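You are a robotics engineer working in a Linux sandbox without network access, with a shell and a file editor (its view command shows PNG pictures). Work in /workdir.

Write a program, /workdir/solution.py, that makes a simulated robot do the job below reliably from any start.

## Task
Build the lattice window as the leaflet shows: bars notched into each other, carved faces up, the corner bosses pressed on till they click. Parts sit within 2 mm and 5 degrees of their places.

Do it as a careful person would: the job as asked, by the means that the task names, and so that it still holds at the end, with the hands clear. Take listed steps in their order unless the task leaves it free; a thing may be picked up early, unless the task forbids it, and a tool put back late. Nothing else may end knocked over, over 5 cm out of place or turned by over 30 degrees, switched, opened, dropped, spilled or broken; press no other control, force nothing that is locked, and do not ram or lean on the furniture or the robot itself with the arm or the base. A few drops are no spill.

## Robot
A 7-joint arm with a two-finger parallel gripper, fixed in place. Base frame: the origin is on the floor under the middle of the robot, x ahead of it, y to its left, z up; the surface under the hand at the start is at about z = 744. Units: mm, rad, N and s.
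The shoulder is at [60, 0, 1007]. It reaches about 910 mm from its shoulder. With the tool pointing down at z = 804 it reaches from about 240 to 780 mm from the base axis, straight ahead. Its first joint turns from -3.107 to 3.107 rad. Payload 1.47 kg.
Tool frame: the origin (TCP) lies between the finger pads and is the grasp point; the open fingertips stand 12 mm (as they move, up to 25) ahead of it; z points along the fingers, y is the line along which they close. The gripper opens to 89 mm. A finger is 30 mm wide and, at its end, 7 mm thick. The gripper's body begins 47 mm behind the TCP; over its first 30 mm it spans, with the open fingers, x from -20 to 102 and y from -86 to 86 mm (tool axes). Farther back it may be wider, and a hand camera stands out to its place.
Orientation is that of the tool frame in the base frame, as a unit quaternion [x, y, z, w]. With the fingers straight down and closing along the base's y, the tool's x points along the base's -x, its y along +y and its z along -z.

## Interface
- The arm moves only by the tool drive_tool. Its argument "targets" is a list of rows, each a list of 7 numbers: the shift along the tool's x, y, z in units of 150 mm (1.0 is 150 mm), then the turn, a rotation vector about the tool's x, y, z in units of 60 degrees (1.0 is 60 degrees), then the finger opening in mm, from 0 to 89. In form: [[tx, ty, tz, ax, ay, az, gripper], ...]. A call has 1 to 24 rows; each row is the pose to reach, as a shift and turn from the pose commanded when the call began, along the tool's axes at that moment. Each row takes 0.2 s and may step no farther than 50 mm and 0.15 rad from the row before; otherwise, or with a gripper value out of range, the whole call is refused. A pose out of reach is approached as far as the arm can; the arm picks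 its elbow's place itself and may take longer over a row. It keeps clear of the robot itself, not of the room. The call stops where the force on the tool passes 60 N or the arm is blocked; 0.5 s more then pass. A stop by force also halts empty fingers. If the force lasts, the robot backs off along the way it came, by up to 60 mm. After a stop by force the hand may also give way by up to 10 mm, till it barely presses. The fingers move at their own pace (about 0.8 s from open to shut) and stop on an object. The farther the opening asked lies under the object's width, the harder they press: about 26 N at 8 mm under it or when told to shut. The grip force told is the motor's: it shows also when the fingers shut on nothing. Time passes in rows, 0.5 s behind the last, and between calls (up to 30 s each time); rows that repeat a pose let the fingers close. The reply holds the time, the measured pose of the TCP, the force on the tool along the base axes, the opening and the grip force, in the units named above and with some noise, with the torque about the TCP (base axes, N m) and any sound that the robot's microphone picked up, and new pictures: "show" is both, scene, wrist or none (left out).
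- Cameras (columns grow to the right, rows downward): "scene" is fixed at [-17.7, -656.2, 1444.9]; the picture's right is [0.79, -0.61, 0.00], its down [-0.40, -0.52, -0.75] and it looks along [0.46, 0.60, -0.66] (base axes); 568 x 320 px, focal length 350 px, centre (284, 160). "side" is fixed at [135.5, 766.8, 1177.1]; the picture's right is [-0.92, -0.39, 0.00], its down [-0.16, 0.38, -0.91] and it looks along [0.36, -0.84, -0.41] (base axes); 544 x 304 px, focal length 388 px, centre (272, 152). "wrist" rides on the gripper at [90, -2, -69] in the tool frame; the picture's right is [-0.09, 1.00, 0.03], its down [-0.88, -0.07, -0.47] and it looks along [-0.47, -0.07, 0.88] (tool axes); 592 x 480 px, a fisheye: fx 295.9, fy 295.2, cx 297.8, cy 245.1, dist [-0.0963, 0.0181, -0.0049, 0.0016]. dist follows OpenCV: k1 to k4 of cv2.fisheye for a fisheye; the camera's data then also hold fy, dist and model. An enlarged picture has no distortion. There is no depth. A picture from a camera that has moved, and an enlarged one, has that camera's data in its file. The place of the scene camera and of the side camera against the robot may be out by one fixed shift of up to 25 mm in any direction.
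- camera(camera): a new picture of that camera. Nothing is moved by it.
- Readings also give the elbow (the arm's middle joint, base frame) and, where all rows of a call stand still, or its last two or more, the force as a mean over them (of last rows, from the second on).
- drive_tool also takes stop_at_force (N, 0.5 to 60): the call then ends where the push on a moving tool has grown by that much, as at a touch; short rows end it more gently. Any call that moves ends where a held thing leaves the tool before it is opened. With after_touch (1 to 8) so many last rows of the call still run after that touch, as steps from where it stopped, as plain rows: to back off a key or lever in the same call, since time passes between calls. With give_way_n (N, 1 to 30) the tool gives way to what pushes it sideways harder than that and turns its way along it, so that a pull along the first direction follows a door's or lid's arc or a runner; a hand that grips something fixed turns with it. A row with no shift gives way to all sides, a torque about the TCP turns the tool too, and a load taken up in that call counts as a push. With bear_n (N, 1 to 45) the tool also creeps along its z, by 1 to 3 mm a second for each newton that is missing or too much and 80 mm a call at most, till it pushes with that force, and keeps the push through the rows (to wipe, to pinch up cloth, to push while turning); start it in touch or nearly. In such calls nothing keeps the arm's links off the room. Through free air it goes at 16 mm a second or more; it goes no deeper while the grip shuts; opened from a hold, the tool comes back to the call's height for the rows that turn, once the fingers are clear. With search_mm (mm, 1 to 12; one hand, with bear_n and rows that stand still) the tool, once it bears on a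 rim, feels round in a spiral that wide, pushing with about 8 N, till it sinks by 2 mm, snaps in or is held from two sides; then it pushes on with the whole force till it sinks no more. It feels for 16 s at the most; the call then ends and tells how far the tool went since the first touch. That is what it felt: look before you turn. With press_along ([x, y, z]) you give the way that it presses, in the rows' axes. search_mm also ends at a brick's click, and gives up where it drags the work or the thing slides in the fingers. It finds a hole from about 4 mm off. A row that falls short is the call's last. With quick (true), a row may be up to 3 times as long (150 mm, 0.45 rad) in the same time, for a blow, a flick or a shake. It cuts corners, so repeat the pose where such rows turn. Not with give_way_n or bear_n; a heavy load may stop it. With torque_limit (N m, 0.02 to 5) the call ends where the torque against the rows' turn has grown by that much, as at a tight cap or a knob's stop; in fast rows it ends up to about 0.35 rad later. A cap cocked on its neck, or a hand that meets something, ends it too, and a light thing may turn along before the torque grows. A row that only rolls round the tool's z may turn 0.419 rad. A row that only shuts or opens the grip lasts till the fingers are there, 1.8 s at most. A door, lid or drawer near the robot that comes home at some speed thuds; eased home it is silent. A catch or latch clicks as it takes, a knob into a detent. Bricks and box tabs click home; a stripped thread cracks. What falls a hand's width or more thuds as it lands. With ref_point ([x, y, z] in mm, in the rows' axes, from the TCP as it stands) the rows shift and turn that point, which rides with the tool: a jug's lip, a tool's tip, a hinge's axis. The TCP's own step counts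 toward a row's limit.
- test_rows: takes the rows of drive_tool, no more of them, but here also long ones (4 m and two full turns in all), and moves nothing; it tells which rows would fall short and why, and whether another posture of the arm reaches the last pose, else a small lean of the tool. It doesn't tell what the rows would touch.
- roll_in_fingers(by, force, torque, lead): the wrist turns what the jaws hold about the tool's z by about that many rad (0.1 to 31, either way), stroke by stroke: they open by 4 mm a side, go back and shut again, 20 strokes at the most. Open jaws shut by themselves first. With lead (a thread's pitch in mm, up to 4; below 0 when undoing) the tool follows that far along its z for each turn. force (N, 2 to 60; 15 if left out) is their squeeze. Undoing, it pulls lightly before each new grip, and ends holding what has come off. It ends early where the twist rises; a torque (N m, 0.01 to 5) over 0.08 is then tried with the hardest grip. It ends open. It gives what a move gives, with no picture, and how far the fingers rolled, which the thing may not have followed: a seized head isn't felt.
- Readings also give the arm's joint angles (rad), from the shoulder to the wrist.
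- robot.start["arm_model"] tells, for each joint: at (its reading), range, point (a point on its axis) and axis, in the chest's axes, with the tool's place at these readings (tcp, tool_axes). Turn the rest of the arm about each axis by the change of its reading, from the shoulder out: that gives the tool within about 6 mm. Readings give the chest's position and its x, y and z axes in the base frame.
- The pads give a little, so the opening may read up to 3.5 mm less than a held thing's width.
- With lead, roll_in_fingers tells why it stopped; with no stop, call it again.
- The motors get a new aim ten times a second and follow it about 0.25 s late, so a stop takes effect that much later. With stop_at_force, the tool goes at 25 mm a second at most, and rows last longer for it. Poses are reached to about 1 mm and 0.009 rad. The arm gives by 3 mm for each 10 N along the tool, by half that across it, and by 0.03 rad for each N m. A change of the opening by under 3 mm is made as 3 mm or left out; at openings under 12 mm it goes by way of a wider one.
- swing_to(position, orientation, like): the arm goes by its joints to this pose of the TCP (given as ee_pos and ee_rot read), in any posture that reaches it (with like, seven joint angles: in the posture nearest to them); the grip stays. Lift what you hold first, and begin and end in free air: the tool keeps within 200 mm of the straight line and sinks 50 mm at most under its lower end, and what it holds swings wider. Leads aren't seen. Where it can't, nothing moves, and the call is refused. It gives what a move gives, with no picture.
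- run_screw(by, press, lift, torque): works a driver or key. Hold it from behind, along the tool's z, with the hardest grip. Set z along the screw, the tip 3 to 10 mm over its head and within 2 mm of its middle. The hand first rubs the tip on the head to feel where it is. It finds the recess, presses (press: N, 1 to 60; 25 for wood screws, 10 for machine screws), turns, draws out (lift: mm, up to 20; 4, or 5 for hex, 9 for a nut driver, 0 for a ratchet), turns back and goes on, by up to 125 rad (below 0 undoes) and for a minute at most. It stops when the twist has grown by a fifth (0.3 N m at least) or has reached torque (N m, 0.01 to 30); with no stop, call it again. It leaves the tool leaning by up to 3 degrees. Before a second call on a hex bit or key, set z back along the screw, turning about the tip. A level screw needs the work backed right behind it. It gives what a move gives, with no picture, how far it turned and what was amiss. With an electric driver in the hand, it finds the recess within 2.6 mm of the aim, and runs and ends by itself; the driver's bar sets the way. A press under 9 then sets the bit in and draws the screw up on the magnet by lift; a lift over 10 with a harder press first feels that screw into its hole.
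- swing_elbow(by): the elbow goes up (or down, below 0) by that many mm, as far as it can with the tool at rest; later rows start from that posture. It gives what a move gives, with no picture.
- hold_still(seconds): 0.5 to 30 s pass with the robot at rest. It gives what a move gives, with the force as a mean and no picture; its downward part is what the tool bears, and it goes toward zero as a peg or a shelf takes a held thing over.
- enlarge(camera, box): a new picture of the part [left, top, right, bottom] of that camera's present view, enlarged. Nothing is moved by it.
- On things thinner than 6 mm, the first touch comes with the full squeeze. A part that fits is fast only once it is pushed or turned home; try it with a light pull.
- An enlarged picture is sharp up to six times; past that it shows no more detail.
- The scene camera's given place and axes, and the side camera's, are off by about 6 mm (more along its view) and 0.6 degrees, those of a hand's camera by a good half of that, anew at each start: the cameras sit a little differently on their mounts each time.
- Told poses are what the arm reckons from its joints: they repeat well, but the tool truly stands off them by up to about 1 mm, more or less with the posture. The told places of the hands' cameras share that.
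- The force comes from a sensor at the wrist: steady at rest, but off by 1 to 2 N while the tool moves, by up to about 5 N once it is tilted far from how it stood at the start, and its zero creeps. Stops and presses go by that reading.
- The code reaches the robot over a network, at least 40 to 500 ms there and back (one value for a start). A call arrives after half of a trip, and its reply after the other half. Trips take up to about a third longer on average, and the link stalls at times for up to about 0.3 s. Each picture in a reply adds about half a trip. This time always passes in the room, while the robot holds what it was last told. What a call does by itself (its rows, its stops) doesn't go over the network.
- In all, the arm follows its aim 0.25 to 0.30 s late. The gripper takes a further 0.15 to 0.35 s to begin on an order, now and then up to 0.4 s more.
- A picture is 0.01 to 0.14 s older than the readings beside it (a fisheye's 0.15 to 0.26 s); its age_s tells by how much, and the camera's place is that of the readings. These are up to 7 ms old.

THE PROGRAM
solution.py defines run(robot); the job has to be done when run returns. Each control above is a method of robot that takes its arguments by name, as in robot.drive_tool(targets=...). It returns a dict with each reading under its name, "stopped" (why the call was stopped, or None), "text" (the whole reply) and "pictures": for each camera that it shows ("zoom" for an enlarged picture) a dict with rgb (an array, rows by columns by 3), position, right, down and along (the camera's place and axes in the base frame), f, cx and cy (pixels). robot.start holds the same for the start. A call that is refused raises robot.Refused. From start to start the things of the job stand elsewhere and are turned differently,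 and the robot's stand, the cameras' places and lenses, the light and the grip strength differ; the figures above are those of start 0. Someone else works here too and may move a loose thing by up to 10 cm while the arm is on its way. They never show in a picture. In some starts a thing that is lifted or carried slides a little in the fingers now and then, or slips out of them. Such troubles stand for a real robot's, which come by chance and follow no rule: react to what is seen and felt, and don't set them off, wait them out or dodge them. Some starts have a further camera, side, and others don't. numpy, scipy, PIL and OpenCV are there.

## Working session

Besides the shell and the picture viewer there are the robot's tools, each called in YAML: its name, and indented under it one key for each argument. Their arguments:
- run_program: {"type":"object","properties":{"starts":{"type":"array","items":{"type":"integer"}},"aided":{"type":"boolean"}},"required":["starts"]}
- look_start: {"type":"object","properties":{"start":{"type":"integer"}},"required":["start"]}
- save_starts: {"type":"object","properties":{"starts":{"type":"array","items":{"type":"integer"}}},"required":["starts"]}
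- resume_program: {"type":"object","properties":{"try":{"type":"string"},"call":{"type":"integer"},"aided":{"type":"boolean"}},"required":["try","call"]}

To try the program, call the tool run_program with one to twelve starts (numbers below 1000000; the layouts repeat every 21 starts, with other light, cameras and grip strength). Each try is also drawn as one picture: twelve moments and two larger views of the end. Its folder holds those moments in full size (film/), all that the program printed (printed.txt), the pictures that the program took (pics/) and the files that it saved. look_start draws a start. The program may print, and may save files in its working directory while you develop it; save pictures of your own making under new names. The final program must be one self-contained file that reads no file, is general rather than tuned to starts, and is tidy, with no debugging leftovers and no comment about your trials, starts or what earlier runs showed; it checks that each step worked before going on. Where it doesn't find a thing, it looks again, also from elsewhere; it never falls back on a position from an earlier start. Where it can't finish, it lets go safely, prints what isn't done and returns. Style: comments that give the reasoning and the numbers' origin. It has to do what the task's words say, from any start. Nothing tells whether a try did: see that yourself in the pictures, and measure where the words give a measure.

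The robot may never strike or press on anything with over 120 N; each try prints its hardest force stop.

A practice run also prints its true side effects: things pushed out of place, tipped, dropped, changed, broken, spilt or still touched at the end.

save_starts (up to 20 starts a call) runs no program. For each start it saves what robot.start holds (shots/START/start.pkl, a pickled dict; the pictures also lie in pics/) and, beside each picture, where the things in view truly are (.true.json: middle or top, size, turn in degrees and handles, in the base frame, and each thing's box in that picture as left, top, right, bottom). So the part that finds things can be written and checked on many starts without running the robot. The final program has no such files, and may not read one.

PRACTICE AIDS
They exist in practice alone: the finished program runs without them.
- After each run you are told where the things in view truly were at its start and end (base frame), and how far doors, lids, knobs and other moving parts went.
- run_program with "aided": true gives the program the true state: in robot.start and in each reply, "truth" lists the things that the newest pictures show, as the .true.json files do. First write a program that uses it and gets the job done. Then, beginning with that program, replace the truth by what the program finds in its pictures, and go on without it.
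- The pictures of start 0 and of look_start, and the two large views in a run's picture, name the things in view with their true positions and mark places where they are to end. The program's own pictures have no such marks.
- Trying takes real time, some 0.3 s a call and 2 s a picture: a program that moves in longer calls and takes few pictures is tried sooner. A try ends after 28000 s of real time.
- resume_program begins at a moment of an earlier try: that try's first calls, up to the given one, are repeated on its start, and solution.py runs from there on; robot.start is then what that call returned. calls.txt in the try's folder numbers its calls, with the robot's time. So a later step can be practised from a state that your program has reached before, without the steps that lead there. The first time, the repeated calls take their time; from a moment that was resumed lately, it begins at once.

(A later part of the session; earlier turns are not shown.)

```bash
cd /workdir && cat src/70_build.py
```

```text
# ----------------------------------------------------------------------------
# Building
# ----------------------------------------------------------------------------

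MAX_MOVES = 14  # for one seat: fetching, turning over and fresh tries, all told
SEATED = 1.6  # mm; the task allows 2, and the pictures measure to some 0.4


class Builder:
    def __init__(self, robot):
        self.arm = Arm(robot)
        self.scene = Scene(self.arm)
        self.planner = Planner(self.scene)
        self.seats = leaflet_seats()
        self.width = 0.0  # of the load, between the pads
        self.last_seen = None  # where the piece being worked on was last known to be

    def open_seats(self):
        return [seat for seat in self.seats if seat.piece is None]

    def build(self):
        scene = self.scene
        scene.find_frame()
        scene.touch_bench()
        scene.survey()
        print("missing", scene.missing(), len(scene.loose))  # DBG
        while self.open_seats():
            self.fill([seat for seat in self.open_seats()
                       if seat.kind == self.open_seats()[0].kind])

    def fill(self, seats):
        """Fills one of these seats, which all belong to the same step of the leaflet."""
        self.planner.whim = 0.0
        for _ in range(MAX_MOVES):
            piece = self.choose(seats[0].kind)
            seat = min(seats, key=lambda seat: seat.miss(piece, self.scene.frame))
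            try:
                self.advance(piece, seat)
            except Setback as setback:
                print(f"{piece.kind}: {setback}")
                piece.setbacks += 1
                self.planner.whim += 0.1
                self.recover(seat)
            if seat.piece:
                return
        raise Setback(f"a {seats[0].kind} wouldn't go in")

    def choose(self, kind):
        """The next piece: one that lies on top of something, else the nearest to the frame."""
        scene = self.scene
        places = [self.arm.from_polar(radius, bearing, 0, 0, 0, 0)[:3, 3]
                  for radius, bearing in SURVEY]
        if self.last_seen is not None:
            places.sort(key=lambda place: np.linalg.norm((place - self.last_seen)[:2]))
        for twist, place in itertools.product((0.1, -1.5), places):
            pieces = [piece for piece in scene.loose if piece.kind == kind]
            if pieces:
                return min(pieces, key=lambda piece: 100 * piece.setbacks - 30 * piece.middle[2]
                           + np.linalg.norm(piece.middle - scene.frame.middle))
            scene.search(place, twist)
        raise Setback(f"no {kind} is to be found on the bench")

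    def advance(self, piece, seat):
        """Takes the piece once: to its seat if it can go there, else to a better lie."""
        scene, planner = self.scene, self.planner
        self.last_seen = piece.middle
        if seat.miss(piece, scene.frame)[0] < SEATED and self.finish(piece, seat):
            return
        grasp, rest = planner.for_seat(piece, seat), None
        # If the piece is hemmed in, a neighbour is laid aside.
        movable = [piece] + [other for other in scene.loose
                             if other is not piece and other.gap(piece.skin).min() < 20]
        while grasp is None:
            if not movable:
                raise Setback("the fingers can't get at it")
            piece = movable.pop(0)
            grasp, rest = planner.for_bench(piece)
        print("PICK", piece.kind, piece.middle, "att", attitude(piece.shape, piece.pose), "seat" if rest is None else "bench", grasp.text, "t", self.arm.reply["t"])  # DBG
        self.pick(piece, grasp)
        if rest is not None:
            self.put_down(rest)
        elif not self.finish(self.insert(seat), seat):
            raise Setback("it doesn't sit in its place")

    def recover(self, seat):
        """Frees the hand, then looks afresh at the frame and round where the trouble was."""
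        scene, arm = self.scene, self.arm
        if self.still_holds():
            up = (arm.pose @ scene.load.pose)[2, :3]
            facing = max(SQUARE_TURNS, key=lambda facing: facing[2, :3] @ up)
            try:
                self.put_down(scene.load.shape.resting(facing), wary=True)
            except Setback as setback:
                print(f"setting it down: {setback}")
        self.let_go()
        scene.refind_frame()
        for twist in (0.9, -1.3, 2.2):
            scene.search(self.last_seen, twist)
            if seat.kind not in scene.missing():
                break

    def still_holds(self):
        """Checks the load by the opening, since fingers that lose it shut farther."""
        if self.scene.load:
            self.arm.rest()
            self.last_seen = carry(self.arm.pose, self.scene.load.middle)
            if self.arm.opening < self.width - 5:
                self.scene.load = None
        return self.scene.load is not None

    def let_go(self):
        """Lowers any load straight down until it rests, opens the fingers and lifts them clear."""
        arm = self.arm
        with contextlib.suppress(Setback):
            if self.still_holds():
                arm.feel(at_height(arm.aim, self.scene.bench_z + 15), 3, pace=3)
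        self.scene.load = None
        arm.set_grip(max(arm.grip, arm.opening + RELEASE_GAP))
        arm.move(arm.aim @ shift(z=-50))

    def pick(self, piece, grasp):
        arm, scene = self.arm, self.scene
        arm.grip = grasp.opening
        planned, tool = piece.middle, piece.pose @ inverse(grasp.held)
        # It is looked at as a whole, and again at the last moment: someone may move it.
        for pose in (scene.vantage(planned, tool, 150 + 0.5 * piece.shape.size[0]),
                     tool @ shift(z=-35)):
            scene.go(pose)
            if not scene.confirm(piece) or np.linalg.norm(piece.middle - planned) > 6:
                raise Setback("it is no longer where it lay")
        tool = piece.pose @ inverse(grasp.held)
        arm.move(tool @ shift(z=-25))
        if arm.feel(tool, 5, pace=4) and offset(arm.pose, tool)[2] > 2:
            raise Setback("the fingers met something on the way down")
        arm.set_grip(grasp.width - 10)  # the firmest grip comes at 8 mm under the width
        print("  grip", arm.opening, round(grasp.width, 1), arm.force, offset(tool, arm.pose) * MM)  # DBG
        if not -3.6 < arm.opening - grasp.width < 2 + 15 * abs(grasp.roll):
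            arm.set_grip(grasp.opening)
            raise Setback(f"the fingers didn't close on its width of {grasp.width:.0f} mm")
        # The pads square the piece up and bring it to their middle.
        held = inverse(arm.pose) @ piece.pose
        across = held[:3, :3] @ grasp.facing[1, :3]
        held = turn_about((0, 0, tip_reach(grasp.width) - 4), np.cross(across, (0, -1, 0))) @ held
        scene.loose.remove(piece)
        scene.load, self.width = Piece(piece.kind, piece.shape, held), grasp.width
        scene.load.pose = shift(y=-scene.load.middle[1]) @ held
        try:
            self.check_load()
        except Setback:
            scene.load = None  # it is left lying, since its ends might reach anywhere
            raise

    def check_load(self):
        """Measures how the load sits in the fingers. Returns how far (mm) it has slid."""
        if not self.still_holds():
            raise Setback("it has slipped out of the fingers")
        arm, load = self.arm, self.scene.load
        shape, before = load.shape, load.corners
        shown = np.vstack([load.skin[load.skin[:, 0] > -30], (0, 0, 25)])
        view = arm.view(carry(arm.pose, around(shown, 12)))
        pose, score = held_fit(shape, load.pose, view)
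        print("  load", offset(load.pose, inverse(view.tool) @ pose) * MM, round(score, 2))  # DBG
        record("load", score, [view], [Piece(load.kind, shape, pose)], [], view.tool @ load.pose)  # DBG
        if score < 0.4:  # the dark pads hide some of its outline
            raise Setback("it doesn't sit in the fingers as it should")
        load.pose = inverse(view.tool) @ pose
        return np.linalg.norm(load.corners - before, axis=1).max()

    def release(self, gap):
        """Opens the fingers and draws them off. Returns the piece, loose again."""
        arm, scene = self.arm, self.scene
        piece, scene.load = scene.load, None
        piece.pose = arm.pose @ piece.pose
        scene.loose.append(piece)
        self.last_seen = piece.middle
        arm.set_grip(self.width + gap)
        arm.move(arm.aim @ shift(z=-35), pace=10)
        return piece

    def put_down(self, rest, wary=False):
        arm, scene = self.arm, self.scene
        arm.move(shift(z=25) @ arm.aim)
        seat = next(seat for seat in self.open_seats() if seat.kind == scene.load.kind)
        pose = self.planner.free_spot(rest, seat)
        scene.go(shift(z=50 if wary else 22) @ pose @ inverse(scene.load.pose), wary)
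        self.check_load()
        tool = pose @ inverse(scene.load.pose)
        arm.move(shift(z=14) @ tool)
        arm.feel(shift(z=-5) @ tool, 3)
        print("  put", pose[:3, 3], offset(tool, arm.pose) * MM, arm.joints)  # DBG
        self.release(16).pose = pose

    def insert(self, seat):
        """Brings the load into its seat and lets go. Returns the piece."""
        arm, scene, load = self.arm, self.scene, self.scene.load
        depth, drop = seat.depth * load.shape.scale, seat.drop * load.shape.scale

        def goal():
            pose = self.planner.seating(seat, load.pose, self.width - 2, slack=3)[1]
            if pose is None or load.pose[2, 2] > -np.cos(0.12):
                raise Setback("as it sits in the fingers, the hand has no room at the seat")
            return pose @ inverse(load.pose)

        scene.go(shift(z=depth + 12) @ goal())
        for _ in range(3):
            # One camera can't tell just where a small piece has slid to: it is taken anew.
            if self.check_load() > 2 and not load.shape.is_long:
                raise Setback("it has slid in the fingers")
            view = arm.view(carry(arm.pose, [(-15, -80, 40), (-15, 80, 40), (120, 0, 40)]))
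            scene.track_frame(view)
            tool = goal()
            ends = carry(load.pose, [(side * load.shape.size[0] / 2, 0, 0) for side in (-1, 1)])
            arm.home_in(shift(z=depth + 2) @ tool, ends, 0.3)
            left = self.lower(tool[2, 3], drop + 3)
            if left < depth - 4:
                self.check_load()  # an end that is caught makes it swing in the fingers
                piece = Piece(load.kind, load.shape, arm.pose @ load.pose)
                if seat.miss(piece, scene.frame)[1] < depth - 3:
                    return self.release(RELEASE_GAP)
            arm.move(at_height(arm.aim, tool[2, 3] + depth + 12), pace=5)
        raise Setback("it catches on the way into its seat")

    def lower(self, floor, enough):
        """Feels down toward the height `floor`. Returns how far short of it the tool stays.

        Where the load catches, it is rubbed round with some 3 N (1 mm of the arm's
        give), in circles as wide as the seat's play and the aim's error together.
        """
        arm, clicks = self.arm, self.arm.clicks
        for force, radius in ((3, 0.7), (5, 1.2), (6, 1.7), (8, 0)):
            arm.feel(at_height(arm.aim, floor - 2), force)
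            left = arm.pose[2, 3] - floor
            print("   left", round(left, 1), arm.force)  # DBG
            if left < enough or arm.clicks > clicks or not radius:
                return left
            middle = at_height(arm.aim, arm.pose[2, 3] - 1.2)
            arm.drive([shift(radius * np.cos(angle), radius * np.sin(angle)) @ middle
                       for angle in np.linspace(0, 3 * np.pi, 16)] + [middle])

    def finish(self, piece, seat):
        """Checks a piece that lies in its seat and presses it home. Returns whether it sits."""
        arm, scene = self.arm, self.scene
        beside, over = self.inspect(piece, seat)
        if piece.kind == BOSS and beside < 2 * SEATED and over < seat.depth:
            # Every boss clicks once, be it while it is put on or under this press.
            clicks = 1 + sum(other.kind == BOSS for other in scene.built)
            over = self.press(piece, seat, 0,
                              lambda push: push > (12 if arm.clicks >= clicks else 52))
            if arm.clicks < clicks:
                return False
            piece.pose, beside = seat.poses(scene.frame)[0], 0  # it clicks only on its pin
        elif beside < SEATED <= over < seat.depth - 2:
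            for along in (0, -0.37, 0.37) if piece.shape.is_long else (0,):
                self.press(piece, seat, along, lambda push: push > 8)
            beside, over = self.inspect(piece, seat)
        if max(beside, over) < SEATED:
            scene.loose.remove(piece)
            scene.built.append(piece)
            seat.piece = piece
        return seat.piece is piece

    def over_seat(self, piece, seat, along=0.0):
        """The tool pose with shut fingertips on the seated piece's top, or None."""
        length, _, height = piece.shape.size
        held = inverse(shift(z=height + tip_reach(0)) @ FINGERS_DOWN)
        pose = self.planner.seating(seat, held, 0, slack=20)[1]
        if pose is None:
            raise Setback("the hand can't get over the seat")
        return shift(*seat.poses(self.scene.frame)[0][:3, 0] * along * length) @ pose @ inverse(held)

    def inspect(self, piece, seat):
        """Measures from two sides how far the piece is beside and over its seat."""
        arm, scene, shape = self.arm, self.scene, piece.shape
        tool, views = self.over_seat(piece, seat), []
        for back, up in ((5, 45), (75, 75)):
            scene.go(tool @ shift(-back, 0, -up))
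            views.append(arm.view(around(piece.middle, 70 + shape.size[0] / 4)))
            seen = scene.frame.pose
            scene.track_frame(views[-1])
        views[0].align(seen, scene.frame.pose)
        piece.pose = min(seat.poses(scene.frame),
                         key=lambda pose: np.linalg.norm(offset(pose, piece.pose)[3:]))
        first = piece.pose  # DBG
        slope = (0.12, 0.008) if shape.is_long else None
        steps = steps_grid((3, 1), (3, 1), (10, 0.8), None, slope, None) + (0, 0, 8.8, 0, 0, 0)
        freedom = (2, 2, 3, 0.01, 0.03 if shape.is_long else 0.01, 0.02)
        blockers = scene.blockers(piece)
        piece.pose, piece.score = best_of(
            [fit(shape, piece.pose, views, freedom, 1.5, blockers),
             best_fit(shape, piece.pose, views, steps, 0.9, freedom, blockers)])
        print("  inspect", np.array(seat.miss(piece, scene.frame)), offset(seat.poses(scene.frame)[0], piece.pose)[:3], round(piece.score, 2))  # DBG
        record("inspect", piece.score, views, [piece], blockers, first)  # DBG
        if piece.score < STILL_THERE:
            scene.loose.remove(piece)
            raise Setback("it isn't to be seen at its seat")
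        return seat.miss(piece, scene.frame)

    def press(self, piece, seat, along, enough):
        """Presses on the piece with shut fingers, harder and harder until `enough`(N) holds.

        Returns how far over its place it was then felt to be.
        """
        arm, scene = self.arm, self.scene
        top = self.over_seat(piece, seat, along)
        scene.go(shift(z=30) @ top)
        arm.set_grip(0)
        idle = arm.force
        arm.move(shift(z=seat.depth + 3) @ top)
        arm.feel(shift(z=-4) @ top, 3)
        touch, spot = arm.aim, arm.pose[:2, 3]
        print("   touch", round(arm.pose[2, 3] - top[2, 3], 2))  # DBG
        for _ in range(20):
            push = arm.force - idle
            if enough(push[2]) or arm.pose[2, 3] < top[2, 3] - 5:
                break
            # The arm bends sideways under the load, which would drag the frame along.
            aside = 0.7 * (spot - arm.pose[:2, 3]) + 0.12 * push[:2]
            arm.drive([shift(*aside, -1.6) @ arm.aim])
        print("   pressed", round(arm.pose[2, 3] - top[2, 3], 2), arm.force - idle, arm.pose[:2, 3] - spot)  # DBG
        over = arm.pose[2, 3] - top[2, 3]
        arm.drive(arm.line(arm.aim, touch, 5) + arm.line(touch, shift(z=30) @ top, 10))
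        return over


def run(robot):
    builder = Builder(robot)
    try:
        builder.build()
    except (Setback, robot.Refused) as trouble:
        print(f"Stopped: {trouble}")
    with contextlib.suppress(Setback, robot.Refused):
        builder.let_go()
    left = collections.Counter(seat.kind for seat in builder.open_seats())
    if left:
        print("Not in place:", ", ".join(f"{count} x {kind}" for kind, count in left.items()))
    else:
        print("The lattice window is built.")
```

```bash
cd /workdir && cat src/10_geom.py src/20_parts.py src/40_arm.py
```

```text
import collections
import contextlib
import functools
import itertools

import cv2
import numpy as np
from scipy import ndimage
from scipy.spatial.transform import Rotation


# ----------------------------------------------------------------------------
# Poses (4 x 4 matrices, mm)
# ----------------------------------------------------------------------------

def shift(x=0.0, y=0.0, z=0.0):
    pose = np.eye(4)
    pose[:3, 3] = x, y, z
    return pose


def turn(x=0.0, y=0.0, z=0.0):
    pose = np.eye(4)
    pose[:3, :3] = cv2.Rodrigues(np.array([x, y, z], float))[0]
    return pose


def inverse(pose):
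    back = np.eye(4)
    back[:3, :3] = pose[:3, :3].T
    back[:3, 3] = -pose[:3, 3] @ pose[:3, :3]
    return back


def carry(pose, points):
    return np.asarray(points, float) @ pose[:3, :3].T + pose[:3, 3]


def turn_about(point, vector):
    return shift(*point) @ turn(*vector) @ shift(*-np.asarray(point))


def rotvec(pose):
    return Rotation.from_matrix(pose[:3, :3]).as_rotvec()


def yaw_of(pose):
    return np.arctan2(pose[1, 0], pose[0, 0])


def wrap(angle, period=2 * np.pi):
    return (angle + period / 2) % period - period / 2


def unit(vectors):
    return vectors / (np.linalg.norm(vectors, axis=-1, keepdims=True) + 1e-12)


def nudged(pose, step):
    """The pose shifted and turned by six numbers along its own axes."""
    return pose @ shift(*step[:3]) @ turn(*step[3:6])


def offset(pose, other):
    """The six numbers that nudge the first pose into the other."""
    between = inverse(pose) @ other
    return np.r_[between[:3, 3], rotvec(between)]


# ----------------------------------------------------------------------------
# Shapes: convex solids with their edges, and what is painted on them
# ----------------------------------------------------------------------------

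EDGE_STEP = 2.0  # mm between the points at which an edge is looked for
BEVEL = 0.15  # corners are eased, so they show this far (mm) inside the sharp outline


def edge_points(a, b, face, other_face, kind, bright=(0, 0, 0), width=np.inf):
    """Rows of point, direction, both face normals, brighter side, length, kind and width."""
    length = np.linalg.norm(b - a)
    count = max(1, int(length / EDGE_STEP + 0.37))
    return [np.r_[a + (b - a) * (k + 0.5) / count, (b - a) / length, face, other_face,
                  bright, length / count, kind, width] for k in range(count)]


CREASE, ROUNDED, PAINT = 0, 1, 2


class Solid:
    """A convex body, given as a stack of (outline, height), outlines anticlockwise."""

    def __init__(self, layers, kind=CREASE):
        self.rings = np.array([[(x, y, z) for x, y in outline] for outline, z in layers], float)
        self.kind = kind
        along = np.roll(self.rings, -1, 1) - self.rings
        self.sides = unit(np.cross(along[:-1], np.diff(self.rings, axis=0)))
        self.normals = np.vstack([self.sides.reshape(-1, 3), [0, 0, -1], [0, 0, 1]])
        self.corners = self.rings.reshape(-1, 3)
        self.limits = (self.corners @ self.normals.T).max(0)
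        self.middle = self.corners.mean(0)
        self.radius = np.linalg.norm(self.corners - self.middle, axis=1).max()

    def edges(self):
        layers, count = self.rings.shape[:2]
        rows = []
        for i, k in itertools.product(range(layers), range(count)):
            below = self.sides[i - 1, k] if i else (0, 0, -1)
            above = self.sides[i, k] if i < layers - 1 else (0, 0, 1)
            here = self.rings[i, k]
            rows += edge_points(here, self.rings[i, (k + 1) % count], below, above, self.kind)
            if i < layers - 1:
                rows += edge_points(here, self.rings[i + 1, k], self.sides[i, k - 1], above,
                                    self.kind)
        return np.array(rows)

    def gap(self, points):
        """About how far each point lies outside (below 0: inside)."""
        return (points @ self.normals.T - self.limits).max(-1)

    def hides(self, points, rays):
        """Which of the rays, from the points to the eye, pass through the body."""
        hidden = np.zeros(len(points), bool)
        to_middle = self.middle - points
        near = (to_middle ** 2).sum(1) - (to_middle * rays).sum(1) ** 2 < self.radius ** 2
        if near.any():
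            rate = rays[near] @ self.normals.T + 1e-9
            meet = (self.limits - 0.02 - points[near] @ self.normals.T) / rate
            enter = np.where(rate < 0, meet, 0).max(1)
            hidden[near] = np.maximum(enter, 0) < np.where(rate > 0, meet, np.inf).min(1)
        return hidden


class Shape:
    """A rigid thing. Its origin is in the middle of its underside, x runs along it."""

    def __init__(self, solids, paint=(), scale=1.0):
        self.solids, self.scale = solids, scale
        rows = list(paint)
        for solid in solids:
            edges = solid.edges()
            for other in solids:  # a seam between two solids is no edge
                if other is not solid:
                    edges = edges[other.gap(edges[:, :3]) > 0.05]
            rows += list(edges)
        self.edges = np.array(rows)

    @property
    def corners(self):
        return np.vstack([solid.corners for solid in self.solids]) * self.scale

    @property
    def size(self):
        return np.ptp(self.corners, axis=0)

    @property
    def skin(self):
        """Points all over its edges, some 6 mm apart."""
        return self.edges[self.edges[:, 16] != PAINT][::3, :3] * self.scale

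    @property
    def is_long(self):
        return self.size[0] > 3 * self.size[1]

    def resting(self, rotation):
        """Its pose when it lies, so turned, on the middle of the plane z = 0."""
        corners = carry(rotation, self.corners)
        low, high = corners.min(0), corners.max(0)
        return shift(*-(low + high)[:2] / 2, -low[2]) @ rotation

    def gap(self, pose, points):
        local = carry(inverse(pose), points) / self.scale
        return np.min([solid.gap(local) for solid in self.solids], 0) * self.scale

    def hides(self, pose, points, eye):
        local = carry(inverse(pose), points)
        rays = unit(carry(inverse(pose), eye) - local)
        return np.any([solid.hides(local / self.scale, rays) for solid in self.solids], 0)


def rectangle(x0, x1, y0, y1):
    (x0, x1), (y0, y1) = sorted((x0, x1)), sorted((y0, y1))
    return [(x0, y0), (x1, y0), (x1, y1), (x0, y1)]


def oval(x, y, a, b, count=12):
    """A polygon whose sides touch the ellipse at their middles."""
    angles = (np.arange(count) + 0.5) * 2 * np.pi / count
    grow = 1 / np.cos(np.pi / count)
    return list(zip(x + a * grow * np.cos(angles), y + b * grow * np.sin(angles)))


def prism(outline, z0, z1):
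    return Solid([(outline, z0), (outline, z1)])


def block(x0, x1, y0, y1, z0, z1):
    return prism(rectangle(x0, x1, y0, y1), z0, z1)


def turned(x, y, profile, count):
    return Solid([(oval(x, y, r, r, count), z) for r, z in profile], ROUNDED)


def patch(outline, z, tone, facing=1):
    """A painted patch on a level face; tone 1 is lighter than the face, -1 darker, 0 either."""
    ring = np.array([(x, y, z) for x, y in outline], float)
    rows, face, width = [], (0, 0, facing), np.ptp(outline, axis=0).min()
    for a, b in zip(ring, np.roll(ring, -1, 0)):
        rows += edge_points(a, b, face, face, PAINT, tone * unit(np.cross((0, 0, 1), b - a)), width)
    return rows


# ----------------------------------------------------------------------------
# The kit. Sizes are in mm, measured in rectified close-ups, for a kit whose
# mouldings are 200 long. The kit at hand is this one times a common scale,
# which is measured on its frame.
# ----------------------------------------------------------------------------

DARK, PALE, SIDE, CROSS = "dark bar", "pale bar", "side moulding", "cross moulding"
CREST, BOSS, FRAME = "crest", "boss", "frame"
SLOTS = (-48, -16, 16, 48)  # middles of the frame's slots and of the bars' notches
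SLOT_FLOOR, FRAME_TOP, MOULDING_TOP = 8, 24, 36
PIN, PIN_TOP = 88, 44  # the corner pins stand at (+-PIN, +-PIN)
PEG_X, PEG_Y, PEG_TOP = 16, 120, 34  # the crest's two pegs on the lintel
CREST_Y = 132  # the crest's middle when it sits on them
PAINT_RISE = 0.3  # the carving shows this far over its face


def carving(half_length, count, half_width, line, y, z, tone):
    """A carved band: two lines, and between them rings and diamonds by turns from both ends."""
    pitch, z, rows = 2 * half_length / count, z + PAINT_RISE, []
    for side in (-1, 1):
        middle = y + side * half_width
        rows += patch(rectangle(-half_length, half_length, middle - line / 2, middle + line / 2),
                      z, tone)
        for k in range(count // 2):
            x, a, b = side * (half_length - (k + 0.5) * pitch), 0.42 * pitch, 0.7 * half_width
            diamond = [(x + a, y), (x, y + b), (x - a, y), (x, y - b)]
            rows += patch(diamond if k % 2 else oval(x, y, 0.7 * a, 0.85 * b), z, tone)
    return rows


def hole(x, y, z, facing):
    return patch(oval(x, y, 3.8, 3.8), z, -1, facing)


def teeth(half_length):
    """The stretches between the four notches, which are 11 wide."""
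    ends = [-half_length] + [x + side for x in SLOTS for side in (-5.5, 5.5)] + [half_length]
    return list(zip(ends[::2], ends[1::2]))


def frame_shape():
    """x runs along the lintel, y from the sill to the lintel."""
    inner, slot_end, outer, top = 75, 87.7, 104, FRAME_TOP
    solids = [prism([(-127.7, outer), (127.7, outer), (139.8, 137.9), (-139.8, 137.9)], 0, top),
              prism([(116, -outer), (-116, -outer), (-127.7, -123.9), (127.7, -123.9)], 0, top)]
    for s in (-1, 1):
        solids += [block(s * slot_end, s * outer, -slot_end, slot_end, 0, top),
                   block(-outer, outer, s * slot_end, s * outer, 0, top),
                   block(s * inner, s * slot_end, -inner, inner, 0, SLOT_FLOOR),
                   block(-slot_end, slot_end, s * inner, s * slot_end, 0, SLOT_FLOOR),
                   turned(s * PEG_X, PEG_Y, [(2.95, top), (2.95, PEG_TOP - 1), (2, PEG_TOP)], 16)]
        solids += [block(s * inner, s * slot_end, a, b, SLOT_FLOOR, top) for a, b in teeth(inner)]
        solids += [block(a, b, s * inner, s * slot_end, SLOT_FLOOR, top)
                   for a, b in teeth(slot_end)]
        solids += [turned(s * PIN, y, [(2.95, top), (2.95, PIN_TOP - 2.4), (1.8, PIN_TOP)], 16)
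                   for y in (-PIN, PIN)]
    return Shape(solids, carving(125, 16, 6.38, 1.5, 121, top, 1)
                 + carving(113, 14, 6.38, 1.5, -114, top, 1))


def crest_shape():
    """The tip points along y. The peacock has a body and a fan of eleven eyes."""
    half, z = [(28, -24), (28, -2.1), (22.1, 10.9)], 14 + PAINT_RISE
    paint = patch(oval(0, -12.6, 4.5, 7.65), z, 0)
    paint += hole(-PEG_X, PEG_Y - CREST_Y, 0, -1) + hole(PEG_X, PEG_Y - CREST_Y, 0, -1)
    for angle in np.linspace(-1.42, 1.42, 11):
        paint += patch(oval(19.05 * np.sin(angle), 22.6 * np.cos(angle) - 11.46, 2.1, 2.1, 8), z, 0)
    return Shape([prism(half + [(0, 24)] + [(-x, y) for x, y in half[::-1]], 0, 14)], paint)


def kit_shapes():
    def pin_holes(bottom, top):
        return [row for x in (-PIN, PIN) for row in hole(x, 0, bottom, -1) + hole(x, 0, top, 1)]

    return {
        FRAME: frame_shape(),
        DARK: Shape([block(-87, 87, -5, 5, 0, 8)]
                    + [block(a, b, -5, 5, 8, 16) for a, b in teeth(87)]),
        PALE: Shape([block(-87, 87, -5, 5, 8, 16)]
                    + [block(a, b, -5, 5, 0, 8) for a, b in teeth(87)],
                    carving(84, 20, 3.39, 0.9, 0, 16, -1)),
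        SIDE: Shape([block(-100, 100, -12, 12, 0, 6), block(-75.5, 75.5, -12, 12, 6, 12)],
                    carving(73, 8, 7.66, 1.45, 0, 12, 1) + pin_holes(0, 6)),
        CROSS: Shape([block(-100, 100, -12, 12, 6, 12), block(-75.5, 75.5, -12, 12, 0, 6)],
                     carving(73, 8, 7.66, 1.45, 0, 12, -1) + pin_holes(6, 12)),
        CREST: crest_shape(),
        BOSS: Shape([turned(0, 0, [(10.85, 0), (10.85, 8.6), (7.65, 13), (2.5, 15)], 32)],
                    hole(0, 0, 0, -1) + patch(oval(0, 0, 10.8, 10.8, 32), 0, 0, -1)),
    }


def tip_reach(opening):
    """How far the fingertips stand ahead of the TCP.

    They swing on links; this arc was fitted to touches of the bench at seven openings.
    """
    return np.sqrt(53 ** 2 - ((opening - 19) / 2) ** 2) - 27.9


@functools.lru_cache(maxsize=None)
def hand_shape(opening, whole=False):
    """Boxes round the gripper, in the tool frame; the whole hand has the wrist and camera too.

    By touch, a finger steps from 7 to 14 mm thick at 7.8 mm behind its tip.
    """
    tip, half = tip_reach(opening), opening / 2
    solids = [block(-40, 40, -60, 60, -60, -47)]
    for s in (-1, 1):
        solids += [block(-16, 16, s * (half - 0.5), s * (half + 8), tip - 40, tip + 0.5),
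                   block(-12, 12, s * (half + 7), s * (half + 14.5), tip - 40, tip - 7),
                   block(-20, 20, s * (half - 0.5), s * (half + 35), -47, tip - 40)]
    if whole:
        solids += [block(-45, 45, -50, 50, -250, -75), block(70, 108, -25, 25, -100, -58)]
    return Shape(solids)


# ----------------------------------------------------------------------------
# The arm
# ----------------------------------------------------------------------------

FULL_OPEN = 89.0
FINGERS_DOWN = turn(x=np.pi)  # with the tool's x, the camera's side, along the base's x
ROW_UNITS = np.r_[[150.0] * 3, [np.pi / 3] * 3]
MAX_ROWS = 24
ROW_TURN = 0.13  # rad; a row may turn by 0.15
MAX_TWIST = 2.5  # rad; the last joint ends at 3.05, and the elbow's place takes up the rest


class Setback(Exception):
    """A step didn't work out; the text says what was seen or felt."""


def hand_pose(x, y, z, yaw, lean=(0.0, 0.0)):
    """Fingers down and the camera toward `yaw`, then leant by a level rotation vector."""
    return shift(x, y, z) @ turn(*lean) @ turn(z=yaw) @ FINGERS_DOWN


def lean_of(up):
    """The level rotation vector that takes the vertical into this direction."""
    return unit(np.array([-up[1], up[0]])) * np.arccos(np.clip(up[2], -1, 1))


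def at_height(pose, z):
    return shift(z=z - pose[2, 3]) @ pose


class Arm:
    def __init__(self, robot):
        self.robot = robot
        self.clicks = 0
        self.read(robot.start)
        self.aim = self.pose.copy()  # the commanded pose, from which rows count
        self.grip = FULL_OPEN
        self.at_rest = True
        model = robot.start["arm_model"]
        joints = np.array(model["point"], float)
        self.shoulder = joints[0] + robot.start["chest position"]
        self.span = np.linalg.norm(joints[3] - joints[0]) + np.linalg.norm(joints[5] - joints[3])
        hand = np.array(model["tcp"]) - joints[5]
        self.hand_length = abs(hand @ model["axis"][6])
        self.hand_offset = np.sqrt(hand @ hand - self.hand_length ** 2)
        self.lens = robot.camera(camera="wrist")["pictures"]["wrist"]
        self.told_mount = inverse(self.pose) @ told_pose(self.lens)
        self.mount = self.told_mount  # until it has been calibrated

    def read(self, reply):
        self.pose = shift(*reply["ee_pos"])
        self.pose[:3, :3] = Rotation.from_quat(reply["ee_rot"]).as_matrix()
        self.force = np.array(reply["wrist_force"], float)
        self.opening = reply["opening"]
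        self.joints = np.array(reply["joint angles"], float)
        self.clicks += any(word in str(reply.get("heard")) for word in ("snap", "click"))
        if reply.get("heard"): print("   heard", reply["heard"], self.force)  # DBG
        self.reply = reply
        return reply["stopped"]

    def bearing(self, point):
        return np.arctan2(point[1] - self.shoulder[1], point[0] - self.shoulder[0])

    def polar(self, pose):
        """Radius and bearing from the shoulder, height, the wrist's twist, and the lean."""
        bearing, lean = self.bearing(pose[:3, 3]), lean_of(-pose[:3, 2])
        twist = wrap(yaw_of(turn(*-lean) @ pose) - bearing)
        return np.r_[np.linalg.norm((pose[:3, 3] - self.shoulder)[:2]), bearing, pose[2, 3],
                     twist, lean]

    def from_polar(self, radius, bearing, z, twist, *lean):
        x, y = self.shoulder[:2] + radius * np.array([np.cos(bearing), np.sin(bearing)])
        return hand_pose(x, y, z, bearing + twist, lean)

    def spare_reach(self, pose):
        """How much farther (mm) the wrist could stretch than this pose needs."""
        wrist = pose[:3, 3] - self.hand_length * pose[:3, 2] - self.shoulder
        outward = unit(wrist - (wrist @ pose[:3, 2]) * pose[:3, 2])
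        return self.span - np.linalg.norm(wrist - self.hand_offset * outward)

    def suits(self, pose):
        """Whether the pose is in reach, clear of the robot and off the wrist's end stop."""
        radius, _, _, twist = self.polar(pose)[:4]
        return self.spare_reach(pose) > 5 and radius > 200 and abs(twist) < MAX_TWIST

    def rows(self, poses):
        return [[*map(float, offset(self.aim, pose) / ROW_UNITS), float(self.grip)]
                for pose in poses]

    def can_reach(self, goal):
        """Asks the robot itself, for the way from here."""
        way = self.arc(self.aim, goal, 40)[::-1]
        rows = self.rows(way[::len(way) // 12 + 1][::-1])
        return "fall short" not in self.robot.test_rows(targets=rows)["text"]

    def drive(self, poses, **options):
        """One row for each pose. Returns whether a touch that was asked for ended the move."""
        self.at_rest = False
        for first in range(0, len(poses), MAX_ROWS):
            some = poses[first:first + MAX_ROWS]
            stopped = self.read(self.robot.drive_tool(targets=self.rows(some), **options))
            if stopped and "as was asked" in stopped:  # the aim then stays on the rows' line
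                way = unit((some[-1] - self.aim)[:3, 3])
                self.aim = shift(*way * (way @ (self.pose - some[-1])[:3, 3])) @ some[-1]
                return True
            if stopped:
                self.aim = self.pose.copy()
                raise Setback(stopped)
            # In free air the arm stands at its aim, so the readings keep the reckoning true.
            trust = 0.25 if np.linalg.norm(self.force) < 2 else 0
            self.aim = nudged(some[-1], trust * offset(some[-1], self.pose))
        return False

    def line(self, start, goal, pace):
        """Poses along a straight way, `pace` mm apart at most."""
        way = offset(start, goal)
        count = int(max(np.linalg.norm(way[:3]) / pace, np.linalg.norm(way[3:]) / ROW_TURN)) + 1
        return [nudged(start, way * (k + 1) / count) for k in range(count)]

    def arc(self, start, goal, pace, via=None):
        """Poses round the shoulder, by way of the radius `via` if one is given.

        The wrist turns the way that avoids its end stop.
        """
        begin, end = self.polar(start), self.polar(goal)
        begin[3] = wrap(begin[3] + self.joints[6]) - self.joints[6]  # the last joint is -twist
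        bends = np.array([begin[:2], *([(via, begin[1]), (via, end[1])] if via else []), end[:2]])
        legs = np.hypot(np.diff(bends[:, 0]), np.diff(bends[:, 1]) * (via or bends[:, 0].max()))
        marks, way = np.r_[0, np.cumsum(legs + 1e-6)], end - begin
        angle = max(abs(way[1] + way[3]), abs(way[3])) + np.linalg.norm(way[4:])
        angle += abs(way[1]) * (marks[-1] / (legs[len(legs) // 2] + 1e-6) - 1)
        count = int(max(np.hypot(marks[-1], way[2]) / pace, angle / ROW_TURN)) + 1
        return [self.from_polar(*(np.interp(share * marks[-1], marks, part) for part in bends.T),
                                *(begin + share * way)[2:])
                for share in np.arange(1, count + 1) / count]

    def move(self, goal, pace=20.0):
        self.drive(self.line(self.aim, goal, pace))

    def feel(self, goal, force, pace=1.5):
        """Moves toward the goal until the push has grown by `force` N. Returns whether it did."""
        return self.drive(self.line(self.aim, goal, pace), stop_at_force=force)

    def fly(self, goal, height):
        """Goes up to `height` at least, across, and down to the goal."""
        rise = at_height(self.aim, max(self.aim[2, 3], height))
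        over = at_height(goal, max(goal[2, 3], height))
        self.drive(self.line(self.aim, rise, 30) + self.arc(rise, over, 40)
                   + self.line(over, goal, 30))

    def raise_elbow(self):
        """Keeps the elbow, which sags to the side over many moves, well over the bench."""
        if abs(self.joints[2]) > 0.6:
            before = self.joints, self.pose, self.reply["elbow"]  # DBG
            with contextlib.suppress(self.robot.Refused):
                self.read(self.robot.swing_elbow(by=200))
                self.at_rest = False
            print("   elbow", before[0][:3], self.joints[:3], before[2], self.reply["elbow"], offset(before[1], self.pose)[:3], self.reply["stopped"])  # DBG

    def straighten(self):
        """Brings an elbow that has wandered to the side back over the arm."""
        if abs(self.joints[2]) > 0.9:
            _, bearing, _, twist = self.polar(self.pose)[:4]
            like = self.joints * (0, 1, 0, 1, 0, 1, 0) + (bearing, 0, 0, 0, 0, 0, -twist)
            print("straighten", self.joints)  # DBG
            try:
                self.read(self.robot.swing_to(position=self.reply["ee_pos"], like=like.tolist(),
                                              orientation=self.reply["ee_rot"]))
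            except self.robot.Refused:
                return
            print("  ->", self.joints)  # DBG
            self.aim, self.at_rest = self.pose.copy(), False

    def home_in(self, goal, points, tolerance):
        """Moves until the readings put these points of the tool at the goal, level-wise.

        The joints are commanded in steps worth some 0.7 mm at the tool, but read
        finely. So the aim is varied until their steps happen to add up right.
        """
        target = goal
        for attempt in range(8):
            self.drive(self.line(self.aim, target, 6) + [target])
            miss = carry(self.pose, points) - carry(goal, points)
            worst = max(np.abs(miss[:, :2]).max(), np.abs(miss[:, 2]).max() / 3)
            if worst < tolerance * (1 + attempt / 8):
                break
            target = nudged(goal, 0.5 * offset(goal, self.aim) + 0.6 * offset(self.pose, goal))
        print("   home", attempt, round(worst, 2))  # DBG

        self.grip = float(np.clip(opening, 0, FULL_OPEN))
        self.drive([self.aim] * 3)

    def rest(self):
        """Lets the arm settle, so that a picture, which is older, agrees with the readings."""
        if not self.at_rest:
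            self.read(self.robot.hold_still(seconds=0.5))
            self.at_rest = True

    def fisheye_pixels(self, flat):
        """Where directions (x / z, y / z in the camera's axes) fall in the plain picture."""
        lens = self.lens
        angle = np.arctan(np.linalg.norm(flat, axis=-1, keepdims=True))
        bent = angle * np.polyval([*lens["dist"][::-1], 1], angle ** 2)
        return (lens["cx"], lens["cy"]) + unit(flat) * bent * (lens["f"], lens["fy"])

    def view(self, points):
        """An enlarged picture that takes in these points, as far as the lens allows."""
        self.rest()
        local = carry(inverse(self.pose @ self.mount), points)
        flat = np.clip(local[:, :2] / np.maximum(local[:, 2:], 1), -1.05, 1.05)
        # No more than six times, and than 5 px a mm, which is as fine as the shapes are known.
        half = max(np.ptp(flat, axis=0).max() / 2, 0.17, 60 / max(local[:, 2].mean(), 60))
        middle = (flat.min(0) + flat.max(0)) / 2
        # A box is filled up to a square, so a flat one through the middle is enough.
        (left, v0), (right, v1) = self.fisheye_pixels(middle + [(-half, 0), (half, 0)])
        rows, columns = self.lens["rgb"].shape[:2]
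        row = np.clip((v0 + v1) / 2, 13, rows - 13)
        box = [int(v) for v in (max(left, 0), row - 12, min(right + 1, columns), row + 12)]
        picture = self.robot.enlarge(camera="wrist", box=box)["pictures"]["zoom"]
        return View(picture, told_pose(picture) @ inverse(self.told_mount), self.mount,
                    self.opening)
```

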